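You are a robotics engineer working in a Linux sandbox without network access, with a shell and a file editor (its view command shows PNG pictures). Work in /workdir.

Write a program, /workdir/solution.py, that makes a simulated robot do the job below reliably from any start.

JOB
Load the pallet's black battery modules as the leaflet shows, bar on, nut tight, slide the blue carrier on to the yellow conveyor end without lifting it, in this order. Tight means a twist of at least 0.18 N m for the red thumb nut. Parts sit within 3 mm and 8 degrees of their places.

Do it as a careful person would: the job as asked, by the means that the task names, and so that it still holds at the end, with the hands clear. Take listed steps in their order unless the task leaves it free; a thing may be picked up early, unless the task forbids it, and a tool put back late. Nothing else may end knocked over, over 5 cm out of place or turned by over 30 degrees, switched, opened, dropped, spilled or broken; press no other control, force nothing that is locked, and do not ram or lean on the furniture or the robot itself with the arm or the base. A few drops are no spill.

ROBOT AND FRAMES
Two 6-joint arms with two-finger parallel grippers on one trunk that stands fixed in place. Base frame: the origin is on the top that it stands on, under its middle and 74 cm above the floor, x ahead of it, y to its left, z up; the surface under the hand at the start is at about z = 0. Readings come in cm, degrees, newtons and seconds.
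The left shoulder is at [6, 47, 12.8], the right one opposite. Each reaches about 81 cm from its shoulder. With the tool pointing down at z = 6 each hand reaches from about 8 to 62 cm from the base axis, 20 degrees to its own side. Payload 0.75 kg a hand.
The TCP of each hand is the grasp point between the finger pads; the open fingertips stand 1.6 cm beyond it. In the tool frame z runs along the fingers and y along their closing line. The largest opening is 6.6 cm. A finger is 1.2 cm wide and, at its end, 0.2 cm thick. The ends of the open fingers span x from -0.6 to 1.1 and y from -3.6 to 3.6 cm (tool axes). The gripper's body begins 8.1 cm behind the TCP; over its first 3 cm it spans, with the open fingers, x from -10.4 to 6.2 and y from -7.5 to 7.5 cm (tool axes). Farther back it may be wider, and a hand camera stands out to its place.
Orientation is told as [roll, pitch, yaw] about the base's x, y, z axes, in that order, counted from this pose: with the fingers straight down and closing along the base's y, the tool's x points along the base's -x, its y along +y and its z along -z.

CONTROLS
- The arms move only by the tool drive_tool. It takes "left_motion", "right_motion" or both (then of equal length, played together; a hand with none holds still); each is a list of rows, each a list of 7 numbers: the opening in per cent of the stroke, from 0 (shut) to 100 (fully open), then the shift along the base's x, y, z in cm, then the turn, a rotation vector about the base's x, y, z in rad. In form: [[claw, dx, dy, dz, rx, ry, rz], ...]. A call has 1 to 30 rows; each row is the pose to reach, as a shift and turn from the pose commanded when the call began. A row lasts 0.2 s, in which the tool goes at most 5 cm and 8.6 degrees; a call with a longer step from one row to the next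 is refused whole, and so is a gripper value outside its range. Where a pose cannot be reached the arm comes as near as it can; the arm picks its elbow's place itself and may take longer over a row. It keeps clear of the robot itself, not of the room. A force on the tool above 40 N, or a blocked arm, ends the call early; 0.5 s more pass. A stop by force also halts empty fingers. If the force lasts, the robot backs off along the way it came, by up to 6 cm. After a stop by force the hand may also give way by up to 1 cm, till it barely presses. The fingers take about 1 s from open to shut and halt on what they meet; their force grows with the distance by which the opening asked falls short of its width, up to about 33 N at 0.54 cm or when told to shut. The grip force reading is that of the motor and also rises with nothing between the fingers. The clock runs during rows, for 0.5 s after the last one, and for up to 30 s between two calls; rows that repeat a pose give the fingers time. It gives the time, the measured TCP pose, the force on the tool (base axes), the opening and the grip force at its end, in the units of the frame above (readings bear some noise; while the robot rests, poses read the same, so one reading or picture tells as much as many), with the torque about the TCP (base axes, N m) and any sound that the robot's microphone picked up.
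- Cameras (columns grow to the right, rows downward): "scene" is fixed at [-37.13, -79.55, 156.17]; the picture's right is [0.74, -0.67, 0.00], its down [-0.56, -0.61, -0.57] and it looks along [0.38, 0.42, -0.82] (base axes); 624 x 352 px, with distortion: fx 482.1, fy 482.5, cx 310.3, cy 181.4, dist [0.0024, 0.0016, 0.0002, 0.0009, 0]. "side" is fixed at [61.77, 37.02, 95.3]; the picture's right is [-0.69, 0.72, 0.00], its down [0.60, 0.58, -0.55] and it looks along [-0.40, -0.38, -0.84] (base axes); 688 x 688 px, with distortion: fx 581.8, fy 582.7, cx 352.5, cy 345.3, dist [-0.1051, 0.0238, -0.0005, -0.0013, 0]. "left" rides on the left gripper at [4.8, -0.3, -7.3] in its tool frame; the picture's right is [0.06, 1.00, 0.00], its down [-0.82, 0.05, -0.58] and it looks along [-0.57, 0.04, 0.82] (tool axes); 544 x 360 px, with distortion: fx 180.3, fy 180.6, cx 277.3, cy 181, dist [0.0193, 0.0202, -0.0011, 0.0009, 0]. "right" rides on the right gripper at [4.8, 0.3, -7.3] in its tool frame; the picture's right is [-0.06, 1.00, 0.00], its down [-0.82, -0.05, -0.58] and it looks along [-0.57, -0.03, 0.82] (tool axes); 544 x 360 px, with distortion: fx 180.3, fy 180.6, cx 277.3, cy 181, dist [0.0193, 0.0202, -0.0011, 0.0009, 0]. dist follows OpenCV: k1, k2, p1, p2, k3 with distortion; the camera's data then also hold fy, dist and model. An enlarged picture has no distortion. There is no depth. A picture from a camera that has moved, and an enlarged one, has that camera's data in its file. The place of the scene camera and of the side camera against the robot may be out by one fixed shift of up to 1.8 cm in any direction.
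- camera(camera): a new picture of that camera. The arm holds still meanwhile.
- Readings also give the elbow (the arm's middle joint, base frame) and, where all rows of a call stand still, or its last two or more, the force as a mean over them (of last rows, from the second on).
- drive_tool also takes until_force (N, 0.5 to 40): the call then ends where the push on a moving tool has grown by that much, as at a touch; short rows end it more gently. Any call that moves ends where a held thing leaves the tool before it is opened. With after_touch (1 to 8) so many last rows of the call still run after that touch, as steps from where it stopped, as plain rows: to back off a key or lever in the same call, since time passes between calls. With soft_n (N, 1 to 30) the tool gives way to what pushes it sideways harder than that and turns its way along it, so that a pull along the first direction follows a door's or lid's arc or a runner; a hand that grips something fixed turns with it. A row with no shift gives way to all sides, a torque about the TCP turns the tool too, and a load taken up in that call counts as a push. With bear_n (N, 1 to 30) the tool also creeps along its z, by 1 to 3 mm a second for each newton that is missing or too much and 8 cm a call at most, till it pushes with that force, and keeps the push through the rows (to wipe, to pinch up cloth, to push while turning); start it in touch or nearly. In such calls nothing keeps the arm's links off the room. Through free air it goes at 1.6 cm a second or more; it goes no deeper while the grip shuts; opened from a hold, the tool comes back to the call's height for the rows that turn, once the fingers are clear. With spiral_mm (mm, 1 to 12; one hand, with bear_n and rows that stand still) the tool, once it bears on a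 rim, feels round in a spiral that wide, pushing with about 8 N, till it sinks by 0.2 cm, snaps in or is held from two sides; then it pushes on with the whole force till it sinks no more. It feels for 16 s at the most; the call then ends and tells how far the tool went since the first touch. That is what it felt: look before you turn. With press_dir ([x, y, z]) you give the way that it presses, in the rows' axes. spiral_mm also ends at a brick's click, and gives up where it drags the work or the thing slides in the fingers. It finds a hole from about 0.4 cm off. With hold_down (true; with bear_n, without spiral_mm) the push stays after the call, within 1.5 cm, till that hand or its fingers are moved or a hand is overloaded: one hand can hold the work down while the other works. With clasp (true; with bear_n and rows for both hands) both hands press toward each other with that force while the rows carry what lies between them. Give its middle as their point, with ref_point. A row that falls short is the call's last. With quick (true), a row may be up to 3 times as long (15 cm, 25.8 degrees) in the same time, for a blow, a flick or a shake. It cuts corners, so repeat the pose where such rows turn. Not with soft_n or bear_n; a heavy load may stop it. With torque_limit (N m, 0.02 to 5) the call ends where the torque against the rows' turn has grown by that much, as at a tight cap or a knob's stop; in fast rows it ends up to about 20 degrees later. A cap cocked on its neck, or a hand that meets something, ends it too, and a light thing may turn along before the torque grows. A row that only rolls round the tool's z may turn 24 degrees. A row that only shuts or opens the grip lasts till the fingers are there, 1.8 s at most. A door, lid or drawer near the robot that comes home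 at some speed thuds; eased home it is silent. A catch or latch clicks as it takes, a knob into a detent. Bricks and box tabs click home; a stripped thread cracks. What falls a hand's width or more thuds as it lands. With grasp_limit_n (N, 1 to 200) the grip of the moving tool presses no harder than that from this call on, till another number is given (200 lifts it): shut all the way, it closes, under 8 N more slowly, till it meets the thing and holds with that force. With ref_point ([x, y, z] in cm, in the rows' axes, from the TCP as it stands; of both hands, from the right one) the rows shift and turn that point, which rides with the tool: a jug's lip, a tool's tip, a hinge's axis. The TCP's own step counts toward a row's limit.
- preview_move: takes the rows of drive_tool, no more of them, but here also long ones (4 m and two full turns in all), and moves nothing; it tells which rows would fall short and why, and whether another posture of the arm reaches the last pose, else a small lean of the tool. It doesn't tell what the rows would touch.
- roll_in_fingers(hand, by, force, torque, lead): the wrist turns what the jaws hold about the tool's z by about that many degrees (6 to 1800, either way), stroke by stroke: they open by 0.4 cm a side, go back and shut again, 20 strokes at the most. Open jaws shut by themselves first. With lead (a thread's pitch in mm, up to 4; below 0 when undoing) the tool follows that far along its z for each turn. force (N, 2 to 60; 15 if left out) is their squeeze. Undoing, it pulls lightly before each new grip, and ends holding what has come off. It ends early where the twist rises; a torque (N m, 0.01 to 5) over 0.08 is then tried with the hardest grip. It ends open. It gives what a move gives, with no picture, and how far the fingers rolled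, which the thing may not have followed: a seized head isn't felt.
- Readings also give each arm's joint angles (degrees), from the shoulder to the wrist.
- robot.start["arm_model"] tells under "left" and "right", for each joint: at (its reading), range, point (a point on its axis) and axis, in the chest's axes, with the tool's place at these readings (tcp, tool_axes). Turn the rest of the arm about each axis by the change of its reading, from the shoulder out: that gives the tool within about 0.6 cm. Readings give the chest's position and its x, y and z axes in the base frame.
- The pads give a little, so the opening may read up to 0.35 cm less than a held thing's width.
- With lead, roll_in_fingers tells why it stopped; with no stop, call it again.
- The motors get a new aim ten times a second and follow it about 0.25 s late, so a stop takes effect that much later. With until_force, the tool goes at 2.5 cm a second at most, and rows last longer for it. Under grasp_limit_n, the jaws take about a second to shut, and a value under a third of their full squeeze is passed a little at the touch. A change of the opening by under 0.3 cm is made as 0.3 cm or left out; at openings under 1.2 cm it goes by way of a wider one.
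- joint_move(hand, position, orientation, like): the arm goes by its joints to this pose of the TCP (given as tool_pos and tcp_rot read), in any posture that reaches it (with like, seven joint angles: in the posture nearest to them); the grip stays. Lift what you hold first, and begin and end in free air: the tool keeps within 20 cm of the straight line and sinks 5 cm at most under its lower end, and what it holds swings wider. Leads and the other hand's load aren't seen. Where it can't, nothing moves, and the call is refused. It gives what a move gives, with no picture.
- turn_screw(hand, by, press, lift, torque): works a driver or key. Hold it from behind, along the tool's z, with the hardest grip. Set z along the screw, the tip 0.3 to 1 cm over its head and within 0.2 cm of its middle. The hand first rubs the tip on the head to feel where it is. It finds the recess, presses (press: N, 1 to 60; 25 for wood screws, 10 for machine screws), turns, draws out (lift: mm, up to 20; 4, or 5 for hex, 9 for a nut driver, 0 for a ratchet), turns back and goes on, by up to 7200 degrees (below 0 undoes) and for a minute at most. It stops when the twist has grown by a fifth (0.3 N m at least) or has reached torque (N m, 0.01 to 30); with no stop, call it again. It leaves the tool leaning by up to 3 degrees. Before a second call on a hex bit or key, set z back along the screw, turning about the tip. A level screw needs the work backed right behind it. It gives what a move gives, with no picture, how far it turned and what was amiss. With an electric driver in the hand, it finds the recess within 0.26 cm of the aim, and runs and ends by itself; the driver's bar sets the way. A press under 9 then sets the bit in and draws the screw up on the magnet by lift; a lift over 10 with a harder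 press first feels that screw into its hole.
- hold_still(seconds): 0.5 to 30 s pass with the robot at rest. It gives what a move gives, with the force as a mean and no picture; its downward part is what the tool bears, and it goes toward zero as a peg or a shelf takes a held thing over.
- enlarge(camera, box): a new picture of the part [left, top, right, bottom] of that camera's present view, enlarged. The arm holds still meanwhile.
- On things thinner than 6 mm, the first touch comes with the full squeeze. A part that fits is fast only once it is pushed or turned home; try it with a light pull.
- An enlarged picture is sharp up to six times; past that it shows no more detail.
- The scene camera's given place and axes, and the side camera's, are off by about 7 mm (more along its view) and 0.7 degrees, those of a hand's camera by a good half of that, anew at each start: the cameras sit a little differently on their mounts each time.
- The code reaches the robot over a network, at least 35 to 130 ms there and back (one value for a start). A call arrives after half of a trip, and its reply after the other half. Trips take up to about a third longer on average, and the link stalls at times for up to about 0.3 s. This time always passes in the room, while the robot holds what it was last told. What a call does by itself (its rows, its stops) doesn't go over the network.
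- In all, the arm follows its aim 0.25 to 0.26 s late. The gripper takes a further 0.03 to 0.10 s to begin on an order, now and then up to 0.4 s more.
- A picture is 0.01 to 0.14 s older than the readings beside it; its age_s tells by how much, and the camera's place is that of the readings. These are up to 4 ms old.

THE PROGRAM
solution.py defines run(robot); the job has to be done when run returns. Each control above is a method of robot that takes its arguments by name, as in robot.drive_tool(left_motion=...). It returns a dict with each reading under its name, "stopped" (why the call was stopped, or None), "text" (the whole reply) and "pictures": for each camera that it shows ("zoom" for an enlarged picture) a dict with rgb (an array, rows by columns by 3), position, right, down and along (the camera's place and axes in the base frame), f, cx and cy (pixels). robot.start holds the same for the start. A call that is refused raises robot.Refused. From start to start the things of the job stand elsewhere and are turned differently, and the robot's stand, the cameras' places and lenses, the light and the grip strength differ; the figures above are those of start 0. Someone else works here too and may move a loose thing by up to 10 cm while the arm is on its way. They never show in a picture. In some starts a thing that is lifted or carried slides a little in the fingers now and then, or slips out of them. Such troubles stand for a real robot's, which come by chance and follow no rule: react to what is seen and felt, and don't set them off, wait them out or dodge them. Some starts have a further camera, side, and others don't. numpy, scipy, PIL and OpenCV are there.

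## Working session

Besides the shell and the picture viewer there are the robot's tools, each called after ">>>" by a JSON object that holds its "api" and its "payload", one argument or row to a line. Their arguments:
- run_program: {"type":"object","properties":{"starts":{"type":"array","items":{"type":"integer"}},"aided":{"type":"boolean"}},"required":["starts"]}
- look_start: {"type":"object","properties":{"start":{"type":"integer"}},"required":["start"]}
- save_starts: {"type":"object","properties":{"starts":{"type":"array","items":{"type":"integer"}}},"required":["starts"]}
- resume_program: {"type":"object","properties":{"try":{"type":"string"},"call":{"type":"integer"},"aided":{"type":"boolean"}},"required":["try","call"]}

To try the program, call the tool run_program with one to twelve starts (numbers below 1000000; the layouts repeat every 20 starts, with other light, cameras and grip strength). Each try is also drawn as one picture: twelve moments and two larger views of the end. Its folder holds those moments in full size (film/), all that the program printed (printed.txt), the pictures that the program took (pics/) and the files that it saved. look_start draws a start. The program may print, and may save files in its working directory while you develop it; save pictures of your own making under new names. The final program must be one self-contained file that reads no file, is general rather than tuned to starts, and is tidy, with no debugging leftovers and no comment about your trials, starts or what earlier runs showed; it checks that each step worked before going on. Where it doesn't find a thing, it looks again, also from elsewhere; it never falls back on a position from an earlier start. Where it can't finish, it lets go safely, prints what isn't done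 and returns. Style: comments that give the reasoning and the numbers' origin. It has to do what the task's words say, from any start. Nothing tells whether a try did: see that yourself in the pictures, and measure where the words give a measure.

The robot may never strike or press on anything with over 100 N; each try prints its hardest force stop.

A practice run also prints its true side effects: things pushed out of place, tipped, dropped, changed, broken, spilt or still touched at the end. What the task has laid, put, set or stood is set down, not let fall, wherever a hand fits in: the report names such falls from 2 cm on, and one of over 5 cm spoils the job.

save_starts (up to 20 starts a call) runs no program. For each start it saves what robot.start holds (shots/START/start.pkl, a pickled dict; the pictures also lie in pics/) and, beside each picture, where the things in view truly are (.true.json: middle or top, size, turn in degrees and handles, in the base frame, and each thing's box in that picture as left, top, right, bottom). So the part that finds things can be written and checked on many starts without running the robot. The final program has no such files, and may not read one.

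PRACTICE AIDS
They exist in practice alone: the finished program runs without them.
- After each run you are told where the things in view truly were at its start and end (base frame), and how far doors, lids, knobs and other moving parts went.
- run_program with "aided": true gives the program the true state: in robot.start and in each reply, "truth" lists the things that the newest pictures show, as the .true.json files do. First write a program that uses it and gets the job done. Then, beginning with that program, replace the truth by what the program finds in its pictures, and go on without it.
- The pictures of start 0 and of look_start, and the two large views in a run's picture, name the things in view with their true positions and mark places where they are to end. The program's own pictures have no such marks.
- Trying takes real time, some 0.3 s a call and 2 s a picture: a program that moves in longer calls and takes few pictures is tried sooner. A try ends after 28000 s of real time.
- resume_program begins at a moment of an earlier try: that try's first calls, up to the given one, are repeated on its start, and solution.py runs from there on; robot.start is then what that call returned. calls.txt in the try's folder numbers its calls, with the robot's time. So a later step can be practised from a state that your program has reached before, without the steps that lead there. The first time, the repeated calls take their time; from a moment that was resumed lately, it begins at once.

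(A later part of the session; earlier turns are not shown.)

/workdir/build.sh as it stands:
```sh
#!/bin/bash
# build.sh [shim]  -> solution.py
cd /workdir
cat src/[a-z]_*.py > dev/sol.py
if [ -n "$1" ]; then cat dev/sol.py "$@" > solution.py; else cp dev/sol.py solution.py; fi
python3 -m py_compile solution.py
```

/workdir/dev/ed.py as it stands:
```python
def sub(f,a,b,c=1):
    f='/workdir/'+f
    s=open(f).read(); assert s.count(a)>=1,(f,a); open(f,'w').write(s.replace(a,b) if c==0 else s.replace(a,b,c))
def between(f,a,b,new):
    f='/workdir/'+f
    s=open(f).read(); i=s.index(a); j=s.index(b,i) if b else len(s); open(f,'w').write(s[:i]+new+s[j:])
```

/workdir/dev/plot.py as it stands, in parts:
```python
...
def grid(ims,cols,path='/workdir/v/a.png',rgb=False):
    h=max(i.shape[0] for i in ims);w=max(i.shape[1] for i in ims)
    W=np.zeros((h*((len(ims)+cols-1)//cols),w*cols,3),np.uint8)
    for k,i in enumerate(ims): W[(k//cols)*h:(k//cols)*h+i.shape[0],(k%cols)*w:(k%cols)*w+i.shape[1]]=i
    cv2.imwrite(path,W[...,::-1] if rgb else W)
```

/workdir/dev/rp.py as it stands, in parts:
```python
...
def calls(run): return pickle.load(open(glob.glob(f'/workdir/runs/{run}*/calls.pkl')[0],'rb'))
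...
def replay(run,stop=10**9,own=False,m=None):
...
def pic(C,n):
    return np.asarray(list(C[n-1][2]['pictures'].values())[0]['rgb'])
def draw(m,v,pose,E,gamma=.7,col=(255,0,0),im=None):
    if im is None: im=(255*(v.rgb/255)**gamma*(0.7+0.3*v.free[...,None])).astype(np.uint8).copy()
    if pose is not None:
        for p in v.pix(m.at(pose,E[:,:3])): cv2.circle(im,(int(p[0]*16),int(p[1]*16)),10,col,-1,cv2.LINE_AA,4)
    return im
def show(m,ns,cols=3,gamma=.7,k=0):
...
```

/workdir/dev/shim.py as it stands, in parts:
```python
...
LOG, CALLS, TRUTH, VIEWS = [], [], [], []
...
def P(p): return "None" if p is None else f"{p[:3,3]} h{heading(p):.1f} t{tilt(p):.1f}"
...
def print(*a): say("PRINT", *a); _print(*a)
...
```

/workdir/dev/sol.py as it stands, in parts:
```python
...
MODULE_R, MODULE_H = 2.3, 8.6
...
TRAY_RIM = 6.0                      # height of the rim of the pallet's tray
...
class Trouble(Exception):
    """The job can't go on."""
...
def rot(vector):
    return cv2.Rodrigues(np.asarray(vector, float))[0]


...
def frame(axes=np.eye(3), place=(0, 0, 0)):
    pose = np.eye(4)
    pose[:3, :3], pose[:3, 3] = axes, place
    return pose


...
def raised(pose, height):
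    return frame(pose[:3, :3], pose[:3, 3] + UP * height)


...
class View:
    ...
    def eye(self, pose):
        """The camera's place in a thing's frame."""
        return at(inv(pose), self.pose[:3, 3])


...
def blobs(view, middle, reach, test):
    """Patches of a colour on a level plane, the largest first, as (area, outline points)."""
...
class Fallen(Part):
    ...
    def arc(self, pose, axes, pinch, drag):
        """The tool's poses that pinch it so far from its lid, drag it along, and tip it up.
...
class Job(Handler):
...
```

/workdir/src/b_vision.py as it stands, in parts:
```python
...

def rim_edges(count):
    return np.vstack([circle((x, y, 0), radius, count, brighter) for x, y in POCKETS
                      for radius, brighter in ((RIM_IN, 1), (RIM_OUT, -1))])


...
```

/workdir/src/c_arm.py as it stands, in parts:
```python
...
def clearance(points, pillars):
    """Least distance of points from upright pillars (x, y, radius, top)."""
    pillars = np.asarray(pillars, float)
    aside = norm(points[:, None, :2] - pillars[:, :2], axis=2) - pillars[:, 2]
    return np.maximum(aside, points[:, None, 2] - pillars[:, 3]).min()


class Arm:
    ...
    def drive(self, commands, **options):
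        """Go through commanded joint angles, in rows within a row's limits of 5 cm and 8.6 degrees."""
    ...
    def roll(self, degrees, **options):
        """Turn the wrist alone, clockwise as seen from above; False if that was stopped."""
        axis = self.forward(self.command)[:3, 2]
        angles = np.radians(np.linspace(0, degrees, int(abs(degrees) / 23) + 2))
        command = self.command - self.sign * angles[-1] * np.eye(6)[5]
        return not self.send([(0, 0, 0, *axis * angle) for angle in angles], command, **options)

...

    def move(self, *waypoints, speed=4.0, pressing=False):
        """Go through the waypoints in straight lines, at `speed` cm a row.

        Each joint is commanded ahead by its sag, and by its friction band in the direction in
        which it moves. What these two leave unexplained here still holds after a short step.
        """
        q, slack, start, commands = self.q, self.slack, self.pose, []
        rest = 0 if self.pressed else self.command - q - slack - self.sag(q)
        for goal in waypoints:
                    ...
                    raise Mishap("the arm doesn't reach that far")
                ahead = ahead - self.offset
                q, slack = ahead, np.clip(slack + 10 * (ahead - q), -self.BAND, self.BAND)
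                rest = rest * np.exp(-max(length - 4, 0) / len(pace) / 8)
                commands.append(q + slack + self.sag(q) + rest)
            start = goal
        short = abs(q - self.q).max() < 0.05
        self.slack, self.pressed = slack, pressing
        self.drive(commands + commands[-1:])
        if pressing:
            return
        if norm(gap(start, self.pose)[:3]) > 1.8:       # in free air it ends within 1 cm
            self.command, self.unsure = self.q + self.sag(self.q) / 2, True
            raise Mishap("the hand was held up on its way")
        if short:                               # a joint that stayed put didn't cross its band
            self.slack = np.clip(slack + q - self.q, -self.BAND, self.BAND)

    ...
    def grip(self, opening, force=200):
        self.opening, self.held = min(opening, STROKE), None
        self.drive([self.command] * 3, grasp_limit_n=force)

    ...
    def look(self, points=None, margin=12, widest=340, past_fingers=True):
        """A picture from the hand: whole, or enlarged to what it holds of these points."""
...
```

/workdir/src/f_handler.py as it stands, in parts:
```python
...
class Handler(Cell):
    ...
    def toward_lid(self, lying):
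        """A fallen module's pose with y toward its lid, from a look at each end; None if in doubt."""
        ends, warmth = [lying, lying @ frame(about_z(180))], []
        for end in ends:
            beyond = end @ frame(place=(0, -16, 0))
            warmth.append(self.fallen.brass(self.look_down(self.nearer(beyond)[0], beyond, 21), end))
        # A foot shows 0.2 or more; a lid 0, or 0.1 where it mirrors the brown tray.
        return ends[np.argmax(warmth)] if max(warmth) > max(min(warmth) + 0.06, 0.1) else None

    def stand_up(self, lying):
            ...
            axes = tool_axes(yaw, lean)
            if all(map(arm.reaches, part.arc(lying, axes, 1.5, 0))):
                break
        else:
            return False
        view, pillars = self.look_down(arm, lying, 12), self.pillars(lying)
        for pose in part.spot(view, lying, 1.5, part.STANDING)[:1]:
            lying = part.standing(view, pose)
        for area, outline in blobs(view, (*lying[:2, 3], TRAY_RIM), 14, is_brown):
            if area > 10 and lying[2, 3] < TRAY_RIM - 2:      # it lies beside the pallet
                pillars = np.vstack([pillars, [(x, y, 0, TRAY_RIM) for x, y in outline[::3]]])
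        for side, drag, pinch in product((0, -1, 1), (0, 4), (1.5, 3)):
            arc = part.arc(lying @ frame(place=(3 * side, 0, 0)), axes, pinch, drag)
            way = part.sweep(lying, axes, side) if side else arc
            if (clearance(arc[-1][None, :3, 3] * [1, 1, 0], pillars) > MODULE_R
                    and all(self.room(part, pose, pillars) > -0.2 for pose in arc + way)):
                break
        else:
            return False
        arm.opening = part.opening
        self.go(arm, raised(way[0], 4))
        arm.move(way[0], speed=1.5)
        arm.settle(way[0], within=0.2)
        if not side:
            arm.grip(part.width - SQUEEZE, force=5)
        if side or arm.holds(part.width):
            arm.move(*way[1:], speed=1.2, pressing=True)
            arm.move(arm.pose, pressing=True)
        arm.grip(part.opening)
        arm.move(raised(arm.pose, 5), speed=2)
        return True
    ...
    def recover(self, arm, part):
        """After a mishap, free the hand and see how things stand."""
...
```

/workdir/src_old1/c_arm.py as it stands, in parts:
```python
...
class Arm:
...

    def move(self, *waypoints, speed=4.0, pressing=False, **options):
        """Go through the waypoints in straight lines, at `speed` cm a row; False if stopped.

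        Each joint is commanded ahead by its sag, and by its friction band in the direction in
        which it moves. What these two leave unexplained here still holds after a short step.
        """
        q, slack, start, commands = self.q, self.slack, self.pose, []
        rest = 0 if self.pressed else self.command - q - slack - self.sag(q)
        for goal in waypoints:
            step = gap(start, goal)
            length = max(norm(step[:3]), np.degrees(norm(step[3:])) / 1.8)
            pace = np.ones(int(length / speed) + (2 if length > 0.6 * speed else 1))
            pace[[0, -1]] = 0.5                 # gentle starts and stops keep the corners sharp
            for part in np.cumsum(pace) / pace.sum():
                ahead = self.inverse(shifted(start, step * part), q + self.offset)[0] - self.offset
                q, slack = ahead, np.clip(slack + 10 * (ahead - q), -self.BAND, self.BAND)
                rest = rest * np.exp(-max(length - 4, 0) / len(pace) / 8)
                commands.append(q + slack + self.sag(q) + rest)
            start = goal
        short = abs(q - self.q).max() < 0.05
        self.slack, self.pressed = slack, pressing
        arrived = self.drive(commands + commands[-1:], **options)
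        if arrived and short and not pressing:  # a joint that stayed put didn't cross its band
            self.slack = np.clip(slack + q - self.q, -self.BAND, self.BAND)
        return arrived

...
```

```bash
cd /workdir; sed -n '/^\[ 19\]/,/^\[ 31\]/p' runs/021_start72/log.txt | cut -c1-140; echo ...; sed -n '/^\[177\]/,$p' runs/021_start72/log.txt | grep -vE "^\[ *[0-9]+\] (move|note fallen|note module|grip|renew)" | cut -c1-150 | head -70;  python3 - <<'E'
import sys; sys.path.insert(0,'dev')
from rp import *
st,C=calls('021_start72')
ims=[pic(C,n).copy() for n in (30,57,59,62,170,189)]
grid(ims,3,rgb=True)
E
```

```text
[ 19] move l t=416 to [34.13 17.29 29.31] h-82.9 t0.0 err [-0.05 -0.03 -0.26] 0.6deg F[ 3.8 -2.8  0.7] w6.55
[ 21] move l t=420 to [31.3  15.79 10.5 ] h7.1 t0.0 err [-0.18  0.1  -0.17] 0.7deg F[ 1.1 -0.9  2.5] w5.45
[ 22] move l t=422 to [31.3  15.79  6.5 ] h7.1 t0.0 err [ 0.18  0.09 -0.17] 0.3deg F[ 0.2 -0.3  2.3] w5.45
[ 23] move l t=423 to [31.3  15.79  6.5 ] h7.1 t0.0 err [-0.13  0.01 -0.  ] 0.3deg F[ 3.3 -3.5 -0.9] w5.45
[ 24] grip l 3.7 -> 4.49 f6.3
[ 25] move l t=430 to [40.83 16.98 10.7 ] h7.1 t0.0 err [-0.1   0.03 -0.15] 0.1deg F[-4.5  2.4 -2.9] w4.49
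[ 26] move l t=431 to [40.73 17.01 10.55] h7.1 t0.1 err [-0.03  0.02 -0.17] 0.3deg F[-1.3  0.7 -0.2] w4.49
[ 27] grip l 5.5 -> 5.51 f0.1
[ 28] move l t=434 to [40.7  17.03 15.34] h7.1 t0.3 err [-0.04 -0.01 -0.46] 0.6deg F[-0.5 -0.9 -3.1] w5.51
[ 28] stand_up True
[ 29] move l t=438 to [34.29 16.08 29.31] h-82.9 t0.0 err [ 0.11 -0.04 -0.4 ] 0.5deg F[ 1.4 -0.4 -2.1] w6.61
[ 30] note module 48/0.67 41/0.57 33/0.46 27/0.38 29/0.40 26/0.36 41/0.57 33/0.46
[ 31] move l t=442 to [33.26 15.38 29.31] h-0.0 t0.0 err [ 0.13  0.04 -0.06] 0.3deg F[ 0.3 -0.1 -2. ] w6.61
...
[185] stand_up True
        [45.78 21.21  2.3 ] h10.3 t0.0| err [ 0.08 -0.49  0.  ] trueyaw -79 tilt 90
[191] brass -0.04
[193] brass 0.14
[203] stand_up True
        [43.74 30.78  2.3 ] h11.2 t0.0| err [ 0.34 -0.02  0.  ] trueyaw -79 tilt 90
[241] brass -0.05
[243] brass 0.14
[247] STOPPED drive_tool stopped in row 5 (left hand): the force on the tool passed its limit at 51 N (the readings are from after the stop); the comm
[247] PRINT The module: stopped in row 5 (left hand): the force on the tool passed its limit at 51 N (the readings are from after the stop); the comma
        [44.38 30.69  2.3 ] h11.2 t0.0| err [ 0.38 -0.21  0.  ] trueyaw -79 tilt 90
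[288] brass -0.06
[290] brass 0.15
[294] STOPPED drive_tool stopped in row 5 (left hand): the force on the tool passed its limit at 53 N (the readings are from after the stop); the comm
[294] PRINT The module: stopped in row 5 (left hand): the force on the tool passed its limit at 53 N (the readings are from after the stop); the comma
        [45.09 30.46  2.3 ] h10.9 t0.0| err [ 0.29 -0.64  0.  ] trueyaw -79 tilt 90
[311] brass -0.05
[313] brass 0.14
[317] STOPPED drive_tool stopped in row 5 (left hand): the force on the tool passed its limit at 46 N (the readings are from after the stop); the comm
[317] PRINT The module: stopped in row 5 (left hand): the force on the tool passed its limit at 46 N (the readings are from after the stop); the comma
        [ 7.92 -8.48  2.3 ] h-34.2 t0.0| err [ 0.12 -0.38  0.  ] trueyaw 56 tilt 90
[379] brass -0.02
[382] brass -0.06
[382] stand_up False
        [45.28 30.72  2.3 ] h5.3 t0.0| err [ 0.18 -0.38  0.  ] trueyaw -79 tilt 90
[400] brass -0.05
[402] brass 0.12
[406] STOPPED drive_tool stopped in row 5 (left hand): the force on the tool passed its limit at 50 N (the readings are from after the stop); the comm
[406] PRINT The module: stopped in row 5 (left hand): the force on the tool passed its limit at 50 N (the readings are from after the stop); the comma
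        [46.67 30.74  2.3 ] h10.3 t0.0| err [ 0.37 -0.56  0.  ] trueyaw -79 tilt 90
[423] brass -0.06
[425] brass 0.13
[435] stand_up True
        [44.89 39.01  8.74] h-64.0 t0.0| err [ 0.19 -0.49  0.14] trueyaw -64 tilt 0
        [44.97 38.96  9.  ] h-63.0 t0.0| err [ 0.27 -0.54  0.4 ] trueyaw -64 tilt 0
[443] see_held module 64/0.98 62/0.95 19/0.26 64/0.98 64/0.98 [28.37 -0.68 17.34] h-1.2 t0.6 inhand [ 0.3   0.05 -1.13] d[-0.03  0.02 -0.11] [0.5 0.1 
[445] see_held module 64/1.00 64/1.00 23/0.32 64/1.00 64/1.00 [28.46 -0.46 16.6 ] h0.0 t1.5 inhand [ 0.31  0.03 -1.14] d[ 0.02 -0.02 -0.01] [-1.1 -0.1
[445] see_carrier 77/0.76 77/0.76 11/0.11 [ 32.38 -10.45   7.1 ] h-0.1 t0.1| err [-0.12 -0.35  0.  ] trueyaw 0 tilt 0
[449] see_held module 65/1.00 65/1.00 36/0.62 35/0.60 65/1.00 64/0.98 [28.44 -0.44 14.15] h-0.0 t1.2 inhand [ 0.27  0.05 -1.14] d[-0.04  0.02 -0.  ] [
[459] PRINT Stopped: the carrier is no longer to be seen. Not done: loading the modules, putting the bar on, tightening the nut, sliding the carrier.
```

View /workdir/v/a.png

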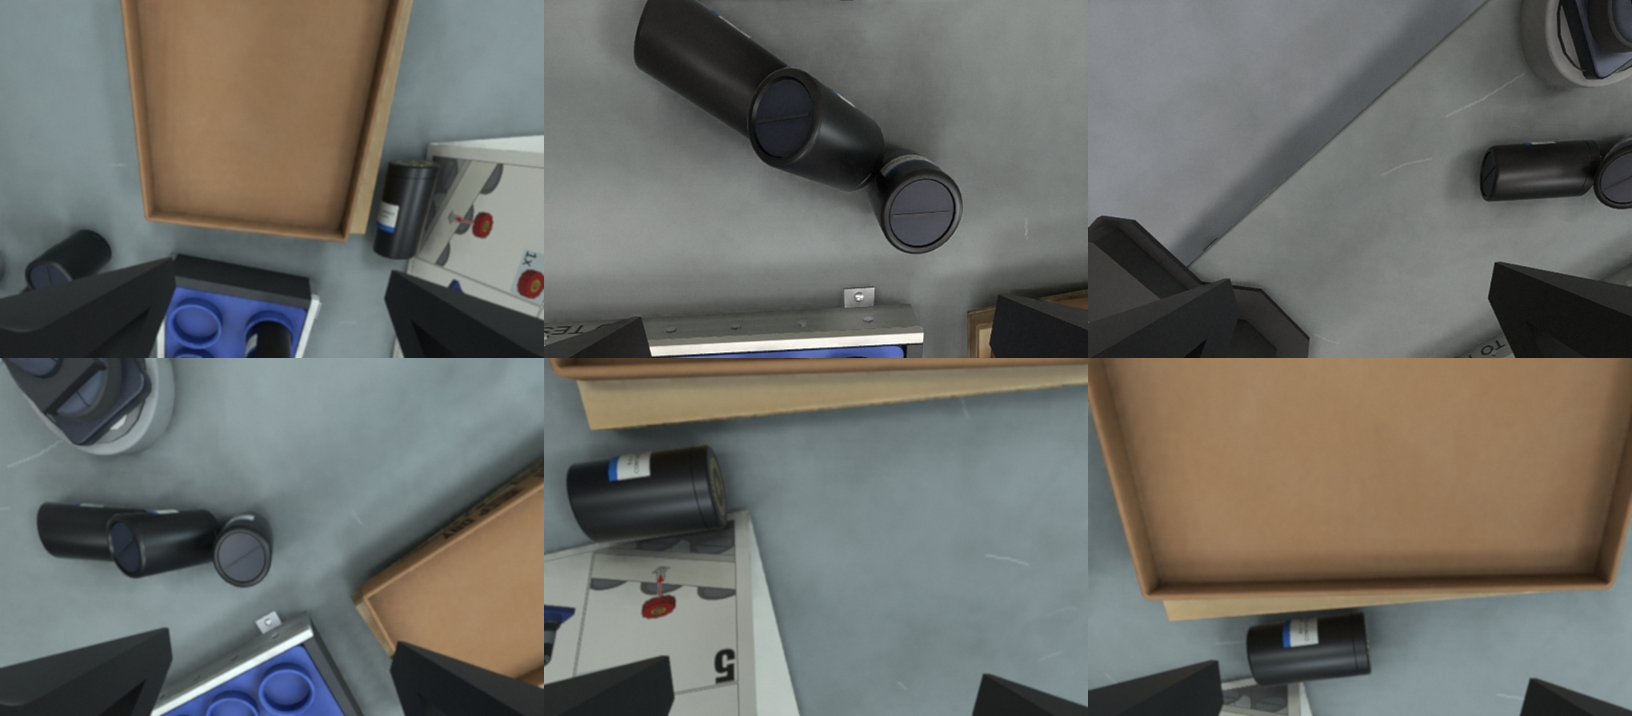

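```bash
cd /workdir; sed -n '/^\[244\]/,/^\[249\]/p' runs/021_start72/log.txt | cut -c1-140;  python3 - <<'E'
import sys,io,contextlib; sys.path.insert(0,'dev')
from rp import *
with contextlib.redirect_stdout(io.StringIO()): m=replay('021_start72',own=True,stop=248)
views={n:v for n,v,f,E in m.VIEWS}
ims=[]
for n,c in ((20,(33.9,16.3,6)),(245,(43.7,30.8,6))):
    v=views[n]; im=draw(m,v,None,None)
    for a,o in m.blobs(v,c,14,m.is_brown):
        if a>10: im=draw(m,v,np.eye(4),np.c_[o,np.full(len(o),6)],im=im); print(a)
    ims.append(im)
grid(ims,3,rgb=True)
E
```

```text
[244] move l t=745 to [41.97 30.81 29.31] h11.2 t0.0 err [-0.03 -0.01 -0.17] 0.3deg F[-4.   3.1 -3.4] w6.58
[246] move l t=749 to [44.39 27.16  6.5 ] h-78.9 t0.0 err [-0.31  0.14 -0.31] 0.6deg F[ 0.4 -0.2  1.6] w5.48
[247] STOPPED drive_tool stopped in row 5 (left hand): the force on the tool passed its limit at 51 N (the readings are from after the stop)
[247] PRINT The module: stopped in row 5 (left hand): the force on the tool passed its limit at 51 N (the readings are from after the stop);
[248] grip l 5.5 -> 5.48 f0.7
[249] move l t=754 to [44.82 26.91 19.99] h-79.5 t1.9 err [ 0.27  0.02 -0.14] 0.3deg F[ 0.3 -0.4 -3. ] w6.58
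263.625
91.8125
```

View /workdir/v/a.png

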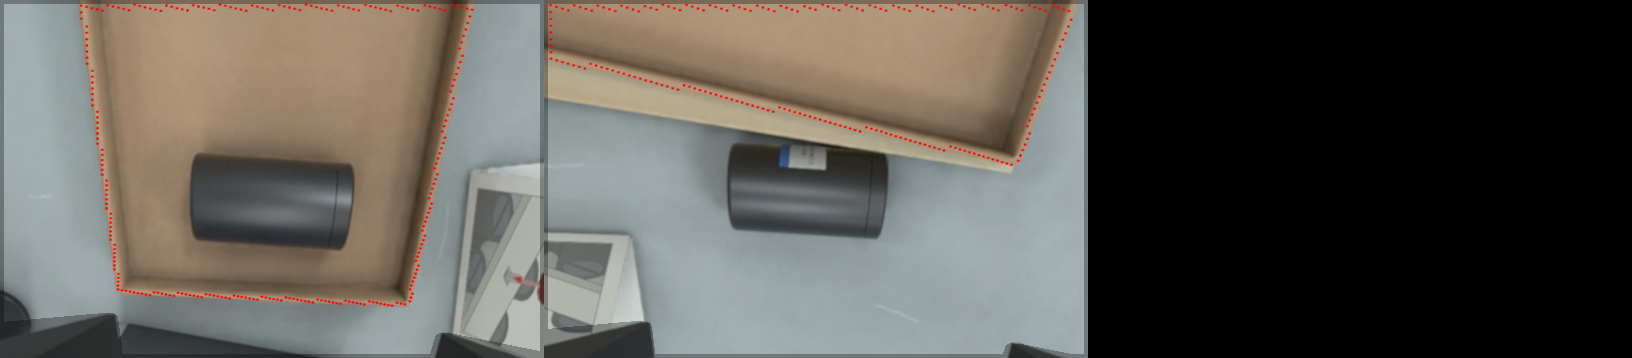

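```bash
cd /workdir; python3 - <<'E'
import sys; sys.path.insert(0,'dev')
from ed import *
between('src/f_handler.py','        for area, outline in blobs(view, (*lying','        for side, drag, pinch','''        pillars = np.vstack([pillars, *pallet_edge(view, lying)])
''')
sub('src/f_handler.py','''            if (clearance(arc[-1][None, :3, 3] * [1, 1, 0], pillars) > MODULE_R
''','''            if (clearance(arc[-1][None, :3, 3] * [1, 1, 0], pillars) > MODULE_R + 0.7
''')
sub('src/f_handler.py','''        arm.move(way[0], speed=1.5)
''','''        arm.move(way[0], speed=0.5, until_force=15)
''')
sub('src/f_handler.py','product((0, -1, 1), (0, 4), (1.5, 3))','product((0, -1, 1), (0, 2.5, 5), (1.5, 3))')
sub('src/f_handler.py','''        # A foot shows 0.2 or more; a lid 0, or 0.1 where it mirrors the brown tray.
        return ends[np.argmax(warmth)] if max(warmth) > max(min(warmth) + 0.06, 0.1) else None''','''        # Both ends mirror the ground, but the foot always looks warmer by 0.17 or more.
        return ends[np.argmax(warmth)] if np.ptp(warmth) > 0.1 else None''')
sub('src/b_vision.py','def rim_edges(count):','''def pallet_edge(view, near):
    """Pillars (x, y, radius, top) along the outline of the pallet and its tray, where they show."""
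    pillars = []
    for area, outline in blobs(view, (*near[:2, 3], TRAY_RIM), 16, lambda r, g, b: r > 1.25 * b):
        hull = cv2.convexHull(outline.astype(np.float32))[:, 0] if area > 10 else np.zeros((0, 2))
        for a, b in zip(hull, np.roll(hull, 1, axis=0)):
            pillars += [(x, y, 0.2, TRAY_RIM) for x, y in np.linspace(a, b, int(2 * norm(b - a)) + 1)]
    return pillars


def rim_edges(count):''')
sub('src/c_arm.py','def move(self, *waypoints, speed=4.0, pressing=False):','def move(self, *waypoints, speed=4.0, pressing=False, **options):')
sub('src/c_arm.py','self.drive(commands + commands[-1:])','self.drive(commands + commands[-1:], **options)')
E
python3 dev/mkresume.py 016_start72 68 load_modules | tail -1; cat > dev/exp.py <<'E'

def T(s, arm, tag):
    arm.look()
    print(tag, P(arm.pose), arm.width, [(t["centre"], t["yaw"], t["tilt"]) for t in TRUTH if "module" in t["name"] and (t["centre"][2] < 8 or t["tilt"] > 3)])
_lm = Job.load_modules
def experiment(s):
    arm = s.left
    arm.grip(3.7)
    arm.move(raised(arm.pose, 1.0))
    p = arm.pose
    arm.move(frame(rot((0, -0.6, 0)) @ p[:3, :3], p[:3, 3] + (-4, 0, -0.8)), pressing=True)
    arm.grip(5.5)
    arm.move(frame(p[:3, :3], p[:3, 3] + (-4, 0, 10))); T(s, arm, "pushed")
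    s.recover(arm, s.module); T(s, arm, "after")
    _lm(s)
Job.load_modules = experiment
E
./build.sh dev/shim.py dev/state.py dev/exp.py
```

```text
resume at call 68
```

>>> {"api": "resume_program", "payload": {
  "try": "016_start72",
  "call": 68,
  "aided": true
}}

```text
start 72: the program ran to its end; ended at 630 s after 374 calls; force stops 0; side effects: none; picture: runs/022_start72/film.png
truly, at the start (base frame, cm): compact battery module middle [35.4, 36.0, 8.3], turned -98.0 degrees; compact battery module middle [36.4, 29.3, 8.3], turned -50.0 degrees; compact battery module middle [37.2, 22.6, 8.3], turned -117.0 degrees; compact battery module middle [38.1, 15.8, 8.3], turned -85.0 degrees; compact battery module middle [26.5, 34.7, 8.3], turned -67.0 degrees; compact battery module middle [27.4, 27.9, 8.3], turned -77.0 degrees; compact battery module middle [28.5, 21.3, 8.3], turned -99.0 degrees; compact battery module middle [29.6, 14.5, 8.3], turned -109.0 degrees; hold-down bar middle [49.8, -37.9, 5.5], turned -99.0 degrees; red thumb nut middle [47.2, -54.1, 5.7], turned -99.0 degrees; blue carrier middle [32.5, -10.2, 10.4], turned -90.0 degrees; shallow cardboard tray middle [32.4, 25.3, 5.0], turned -82.0 degrees; quarter pallet middle [32.4, 25.3, 1.8], turned -82.0 degrees; conveyor roller middle [32.5, -24.3, 3.0], turned to 0.0 degrees (shut 0.0, open 360.0); conveyor roller middle [32.5, -29.3, 3.0], turned to 0.0 degrees (shut 0.0, open 360.0); conveyor roller middle [32.5, -34.4, 3.0], turned to 0.0 degrees (shut 0.0, open 360.0)
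truly, at the end (base frame, cm): compact battery module middle [28.5, -40.3, 9.7], turned -91.0 degrees; compact battery module middle [36.5, -33.7, 9.7], turned -90.0 degrees; compact battery module middle [36.6, -40.2, 9.7], turned -89.0 degrees; compact battery module middle [28.6, -33.8, 9.7], turned -90.0 degrees; compact battery module middle [28.6, -46.9, 9.7], turned -90.0 degrees; compact battery module middle [28.7, -53.4, 9.7], turned -90.0 degrees; compact battery module middle [36.5, -46.9, 9.7], turned -89.0 degrees; compact battery module middle [36.7, -53.5, 9.7], turned -90.0 degrees; hold-down bar middle [32.6, -43.6, 14.5], turned -90.0 degrees; red thumb nut middle [32.6, -43.6, 15.7], turned -136.0 degrees; blue carrier middle [32.6, -43.6, 10.4], turned -90.0 degrees; conveyor roller middle [32.5, -39.4, 3.0], turned to 789.5 degrees (shut 0.0, open 360.0); conveyor roller middle [32.5, -44.5, 3.0], turned to 556.7 degrees (shut 0.0, open 360.0); conveyor roller middle [32.5, -34.4, 3.0], turned to 1019.6 degrees (shut 0.0, open 360.0); conveyor roller middle [32.5, -49.5, 3.0], turned to 330.4 degrees (shut 0.0, open 360.0); conveyor roller middle [32.5, -29.3, 3.0], turned to 1205.5 degrees (shut 0.0, open 360.0)
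truly, parts that move: conveyor roller turns from 0 (shut) to 360 (open) degrees: 0 at the start, -0.2 to 20.7 on the way, 19.7 at the end; conveyor roller turns from 0 (shut) to 360 (open) degrees: 0 at the start, 0 to 1205.5 on the way, 1205.5 at the end; conveyor roller turns from 0 (shut) to 360 (open) degrees: 0 at the start, 0 to 1019.7 on the way, 1019.6 at the end; conveyor roller turns from 0 (shut) to 360 (open) degrees: 0 at the start, 0 to 789.5 on the way, 789.5 at the end; conveyor roller turns from 0 (shut) to 360 (open) degrees: 0 at the start, 0 to 556.7 on the way, 556.7 at the end; conveyor roller turns from 0 (shut) to 360 (open) degrees: 0 at the start, 0 to 330.4 on the way, 330.4 at the end; conveyor roller turns from 0 (shut) to 360 (open) degrees: 10.8 at the start, 6 to 13.9 on the way, 13.9 at the end; conveyor roller turns from 0 (shut) to 360 (open) degrees: 11.2 at the start, 6.4 to 14.5 on the way, 14.4 at the end
pushed [34.42 15.38 22.31] h-36.7 t0.5 5.51 [([33.7, 16.3, 6.3], -86.0, 90)]
after [34.13 17.05 28.84] h-86.7 t0.7 6.61 [([33.7, 16.3, 6.3], -86.0, 90)]
The nut is down on the bar, and tight with 0.26 N m.
The carrier stands on the yellow end, against the stop.
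```

```bash
cd /workdir; grep -E "brass|stand_up|PRINT|STOPPED|see_nut|roll [0-9]|tilt 90|grip . 3.7 .* f[0-9]\.|find_again" runs/022_start72/log.txt | cut -c1-130 | head -70
```

```text
[  6] PRINT pushed [34.42 15.38 22.31] h-36.7 t0.5 5.51 [([33.7, 16.3, 6.3], -86.0, 90)]
        [33.73 15.96  6.3 ] h-86.6 t0.0| err [ 0.03 -0.34  0.  ] trueyaw 4 tilt 90
[ 21] brass 0.04
[ 23] brass 0.45
[ 25] stand_up False
[ 26] PRINT after [34.13 17.05 28.84] h-86.7 t0.7 6.61 [([33.7, 16.3, 6.3], -86.0, 90)]
        [33.76 14.8   6.3 ] h-86.6 t0.0| err [-0.04 -0.3   0.  ] trueyaw 4 tilt 90
[195] brass 0.05
[197] brass 0.44
[202] grip l 3.7 -> 4.32 f4.3
[206] stand_up True
[227] find_again 204/0.85 180/0.81 160/0.72 [ 32.46 -10.8    7.05] h-0.1 t0.0| err [-0.04 -0.3  -0.05] trueyaw 0 tilt 0
[267] roll 132 t=474 wrist 150 F[ 2.1  1.8 11.7] T0.04 w2.81
[272] see_nut 62/0.86 62/0.86 12/0.17 62/0.86 61/0.85 [ 32.4  -10.78  17.23] h0.0 t0.0| err [-0.1  -0.38  0.13] trueyaw 220 tilt 0
[279] roll 300 t=491 wrist 150 F[2.9 2.5 2.1] T0.02 w2.81
[284] see_nut 67/0.93 64/0.89 16/0.22 67/0.93 65/0.90 [ 32.39 -10.85  17.13] h0.0 t0.0| err [-0.11 -0.45  0.13] trueyaw -78 tilt 0
[290] roll 299 t=507 wrist 150 F[ 0.3 -0.3 -0.9] T0.02 w2.81
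[295] see_nut 63/0.88 63/0.88 14/0.23 63/0.88 63/0.88 [ 32.4  -11.    17.03] h0.0 t0.0| err [-0.1  -0.4   0.13] trueyaw -17 tilt 0
[301] roll 300 t=523 wrist 150 F[ 2.2  4.5 -0.7] T0.03 w2.81
[306] see_nut 68/0.94 67/0.93 12/0.20 68/0.94 67/0.93 [ 32.28 -11.16  16.91] h0.1 t0.0| err [-0.12 -0.46  0.11] trueyaw 44 tilt 0
[311] roll 299 t=538 wrist 150 F[2.1 4.4 3.2] T0.09 w2.81
[316] see_nut 72/1.00 72/1.00 12/0.17 72/1.00 72/1.00 [ 32.28 -11.23  16.8 ] h0.1 t0.0| err [-0.12 -0.43  0.1 ] trueyaw 104 tilt 0
[323] roll 299 t=554 wrist 150 F[0.3 3.9 0.7] T0.04 w2.81
[328] see_nut 71/0.99 71/0.99 16/0.22 71/0.99 71/0.99 [ 32.27 -11.36  16.67] h0.1 t0.0| err [-0.13 -0.46  0.07] trueyaw 165 tilt 0
[335] roll 299 t=570 wrist 150 F[1.6 1.6 1.8] T0.07 w2.81
[340] see_nut 71/0.99 71/0.99 14/0.19 71/0.99 71/0.99 [ 32.25 -11.41  16.58] h0.1 t0.0| err [-0.15 -0.41  0.08] trueyaw 226 tilt 0
[345] STOPPED drive_tool stopped in row 15 (right hand): the torque grew by the amount asked; the commanded pose is now the measur
[345] roll 300 t=585 wrist 108 F[-2.3 -1.2 -0.5] T-0.17 w2.84
[346] roll 5 t=586 wrist 113 F[-1.4 -1.8  0.4] T0.24 w2.84
[347] roll 5 t=587 wrist 118 F[-0.9 -1.8  0.5] T0.28 w2.84
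[348] roll 5 t=588 wrist 123 F[-0.3 -1.2  0.3] T0.32 w2.84
[352] see_nut 72/1.00 71/0.99 17/0.24 9/0.12 [ 32.28 -11.88  16.47] h0.1 t0.0| err [-0.02 -0.38  0.07] trueyaw -46 tilt 0
[352] PRINT The nut is down on the bar, and tight with 0.26 N m.
[371] PRINT The carrier stands on the yellow end, against the stop.
```

```bash
cd /workdir; python3 dev/mkresume.py 016_start72 82 load_modules | tail -1; cat > dev/exp.py <<'E'

def T(s, arm, tag):
    arm.look()
    print(tag, P(arm.pose), arm.width, [(t["centre"], t["yaw"], t["tilt"]) for t in TRUTH if "module" in t["name"] and (t["centre"][2] < 8 or t["tilt"] > 3)])
def experiment(s):
    arm = s.right
    arm.grip(3.7)
    p = arm.pose
    arm.move(frame(p[:3, :3], (20.2, -8, p[2, 3] + 0.6)))
    arm.move(frame(rot((0.6, 0, 0)) @ p[:3, :3], (20.2, -11, p[2, 3] + 0.2)), pressing=True)
    arm.grip(5.2)
    arm.move(frame(p[:3, :3], (20.2, -12, 18))); T(s, arm, "pushed")
    s.recover(arm, s.module); T(s, arm, "after")
    print([P(p) for p in s.module.loose])
    raise Trouble("experiment")
Job.load_modules = experiment
Job.withdraw = lambda s: None
E
./build.sh dev/shim.py dev/state.py dev/exp.py
```

```text
resume at call 82
```

>>> {"api": "resume_program", "payload": {
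  "try": "016_start72",
  "call": 82,
  "aided": true
}}

```text
start 72: the program ran to its end; ended at 217 s after 57 calls; force stops 0; side effects: none; picture: runs/023_start72/film.png
truly, at the start (base frame, cm): compact battery module middle [35.4, 36.0, 8.3], turned -98.0 degrees; compact battery module middle [36.4, 29.3, 8.3], turned -50.0 degrees; compact battery module middle [37.2, 22.6, 8.3], turned -117.0 degrees; compact battery module middle [38.1, 15.8, 8.3], turned -85.0 degrees; compact battery module middle [26.5, 34.7, 8.3], turned -67.0 degrees; compact battery module middle [27.4, 27.9, 8.3], turned -77.0 degrees; compact battery module middle [28.5, 21.3, 8.3], turned -99.0 degrees; compact battery module middle [29.6, 14.5, 8.3], turned -109.0 degrees; hold-down bar middle [49.8, -37.9, 5.5], turned -99.0 degrees; red thumb nut middle [47.2, -54.1, 5.7], turned -99.0 degrees; blue carrier middle [32.5, -10.2, 10.4], turned -90.0 degrees; shallow cardboard tray middle [32.4, 25.3, 5.0], turned -82.0 degrees; quarter pallet middle [32.4, 25.3, 1.8], turned -82.0 degrees; conveyor roller middle [32.5, -24.3, 3.0], turned to 0.0 degrees (shut 0.0, open 360.0); conveyor roller middle [32.5, -29.3, 3.0], turned to 0.0 degrees (shut 0.0, open 360.0); conveyor roller middle [32.5, -34.4, 3.0], turned to 0.0 degrees (shut 0.0, open 360.0)
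truly, at the end (base frame, cm): compact battery module middle [35.4, 36.0, 8.3], turned -98.0 degrees; compact battery module middle [36.4, 29.3, 8.3], turned -50.0 degrees; compact battery module middle [37.2, 22.6, 8.3], turned -117.0 degrees; compact battery module middle [17.4, -4.1, 4.3], turned -81.0 degrees; compact battery module middle [26.5, 34.7, 8.3], turned -67.0 degrees; compact battery module middle [27.4, 27.9, 8.3], turned -77.0 degrees; compact battery module middle [28.5, 21.3, 8.3], turned -99.0 degrees; compact battery module middle [36.7, -20.0, 9.7], turned -90.0 degrees; hold-down bar middle [49.8, -37.9, 5.5], turned -99.0 degrees; red thumb nut middle [47.2, -54.1, 5.7], turned -99.0 degrees; blue carrier middle [32.5, -10.1, 10.4], turned -90.0 degrees; shallow cardboard tray middle [32.4, 25.3, 5.0], turned -82.0 degrees; quarter pallet middle [32.4, 25.3, 1.8], turned -82.0 degrees; conveyor roller middle [32.5, -24.3, 3.0], turned to 0.0 degrees (shut 0.0, open 360.0); conveyor roller middle [32.5, -29.3, 3.0], turned to 0.0 degrees (shut 0.0, open 360.0); conveyor roller middle [32.5, -34.4, 3.0], turned to 0.0 degrees (shut 0.0, open 360.0)
truly, parts that move: conveyor roller turns from 0 (shut) to 360 (open) degrees: 0 at the start, 0 to 0 on the way, 0 at the end; conveyor roller turns from 0 (shut) to 360 (open) degrees: 0 at the start, 0 to 0 on the way, 0 at the end; conveyor roller turns from 0 (shut) to 360 (open) degrees: 0 at the start, 0 to 0 on the way, 0 at the end; conveyor roller turns from 0 (shut) to 360 (open) degrees: 0 at the start, 0 to 0 on the way, 0 at the end; conveyor roller turns from 0 (shut) to 360 (open) degrees: 0 at the start, 0 to 0 on the way, 0 at the end; conveyor roller turns from 0 (shut) to 360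 (open) degrees: 0 at the start, 0 to 0 on the way, 0 at the end
pushed [ 19.99 -12.09  17.64] h89.9 t0.5 5.22 [([20.2, -12.6, 2.3], -1.0, 90)]
after [ 16.8  -12.84  30.22] h-1.3 t0.5 6.61 [([17.4, -4.1, 4.3], -81.0, 0)]
['[17.42 -4.28  8.48] h8.0 t0.0', '[37.22 22.17 12.9 ] h-28.0 t0.0', '[28.61 20.93 12.82] h-10.0 t0.0', '[35.49 35.58 12.89] h-8.0 t0.0', '[26.6  34.33 12.75] h22.0 t0.0', '[36.57 28.9  12.72] h39.0 t0.0', '[27.49 27.56 12.76] h13.0 t0.0']
Stopped: experiment. Not done: loading the modules, putting the bar on, tightening the nut, sliding the carrier.
```

```bash
cd /workdir; grep -vE "note module|z|29\.3|30\.48|27\.\]" runs/023_start72/log.txt | cut -c1-130 | head -60
```

```text
[  1] grip r 3.7 -> 4.52 f26.7
[  2] move r t=123 to [20.2  -8.    8.43] h89.9 t0.2 err [-0.07 -0.04 -0.47] 0.7deg F[2.8 5.5 0.5] w4.52
[  3] move r t=125 to [ 20.2  -11.     8.03] h90.0 t34.4 err [-0.   -0.04 -0.23] 0.5deg F[ 2.1  4.5 -2.2] w4.52
[  4] grip r 5.2 -> 5.22 f0.0
[  5] move r t=129 to [ 20.2 -12.   18. ] h89.9 t0.2 err [-0.07 -0.07 -0.36] 0.3deg F[-1.7 -4.8 -2.3] w5.22
[  6] PRINT pushed [ 19.99 -12.09  17.64] h89.9 t0.5 5.22 [([20.2, -12.6, 2.3], -1.0, 90)]
[  7] grip r 5.5 -> 5.51 f0.0
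[ 21] note fallen module 51/0.67 51/0.67 55/0.72 53/0.70 49/0.64 47/0.62 40/0.53 40/0.53
        [ 20.37 -12.63   2.3 ] h-1.0 t0.0| err [ 0.17 -0.03  0.  ] trueyaw 89 tilt 90
[ 23] brass -0.02
[ 26] brass 0.15
[ 30] move r t=169 to [ 19.43 -12.64   9.3 ] h89.1 t0.0 err [-0.03  0.01 -0.39] 0.4deg F[-0.2  1.2  1.8] w5.51
[ 31] move r t=171 to [ 19.43 -12.64   5.3 ] h89.1 t0.0 err [-0.01 -0.05  0.05] 0.1deg F[0.7 0.9 2.1] w5.51
[ 32] move r t=173 to [ 15.93 -12.58   5.3 ] h89.1 t0.0 err [0.14 0.03 0.11] 0.2deg F[ 1.8  5.2 -0.8] w5.51
[ 33] move r t=174 to [ 16.06 -12.55   5.41] h89.0 t0.2 err [ 0.01  0.01 -0.04] 0.1deg F[1.7 4.5 0.4] w5.51
[ 34] grip r 5.5 -> 5.51 f0.1
[ 35] move r t=177 to [ 16.06 -12.54  10.37] h89.0 t0.4 err [-0.05 -0.1  -0.31] 0.6deg F[ 1.2  0.1 -2.3] w5.51
[ 35] stand_up True
[ 39] note fallen module 54/0.71 54/0.71 23/0.30 25/0.42 25/0.42 24/0.41 23/0.40 26/0.34
        [ 17.18 -12.83   2.3 ] h-1.6 t0.0| err [-0.02 -0.33  0.  ] trueyaw 89 tilt 90
[ 41] brass -0.02
[ 44] brass 0.14
[ 48] move r t=200 to [ 17.2  -15.34   6.5 ] h88.3 t0.0 err [-0.05 -0.03 -0.21] 0.4deg F[-0.3  0.2  2.5] w5.51
[ 49] move r t=202 to [ 17.2  -15.34   2.5 ] h88.3 t0.0 err [ 0.04 -0.12 -0.11] 0.2deg F[0.3 0.8 2.4] w5.51
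[ 50] grip r 3.7 -> 4.44 f3.9
[ 51] move r t=209 to [17.48 -5.75  6.7 ] h88.3 t0.0 err [-0.06  0.19  0.55] 0.8deg F[-1.  -4.2  4. ] w4.32
[ 52] move r t=210 to [17.42 -5.55  7.25] h88.3 t0.8 err [-0.  0. -0.] 0.0deg F[-0.4 -3.6  2.2] w4.32
[ 53] grip r 5.5 -> 5.54 f0.0
[ 54] move r t=213 to [17.35 -5.54 12.13] h88.3 t0.7 err [-0.1  -0.1  -0.55] 0.7deg F[ 0.2 -1.2 -2.5] w5.54
[ 54] stand_up True
        [17.42 -4.28  8.48] h8.0 t0.0| err [ 0.02 -0.18 -0.12] trueyaw 9 tilt 0
[ 57] PRINT after [ 16.8  -12.84  30.22] h-1.3 t0.5 6.61 [([17.4, -4.1, 4.3], -81.0, 0)]
[ 57] PRINT ['[17.42 -4.28  8.48] h8.0 t0.0', '[37.22 22.17 12.9 ] h-28.0 t0.0', '[28.61 20.93 12.82] h-10.0 t0.0', '[35.49 35.58 
[ 57] PRINT Stopped: experiment. Not done: loading the modules, putting the bar on, tightening the nut, sliding the carrier.
```

```bash
cd /workdir; ls; cat build.sh; ./build.sh dev/shim.py; wc -l src/*.py solution.py; ls runs | tail -30
```

```text
__pycache__
build.sh
dev
mont.py
pics
runs
shots
solution.py
src
src_old1
start0
tools_summary.py
v
#!/bin/bash
# build.sh [shim]  -> solution.py
cd /workdir
cat src/[a-z]_*.py > dev/sol.py
if [ -n "$1" ]; then cat dev/sol.py "$@" > solution.py; else cp dev/sol.py solution.py; fi
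python3 -m py_compile solution.py
   133 src/a_base.py
   262 src/b_vision.py
   306 src/c_arm.py
   234 src/d_parts.py
   205 src/e_cell.py
   285 src/f_handler.py
   231 src/g_job.py
  1745 solution.py
  3401 total
014_start43
014_start44
014_start45
014_start46
014_start47
014_start48
014_start50
014_start55
014_start57
014_start59
015_start46
016_start57
016_start63
016_start67
016_start69
016_start71
016_start72
016_start73
016_start74
016_start75
016_start76
016_start78
016_start79
017_start72
018_start72
019_start72
020_start72
021_start72
022_start72
023_start72
```

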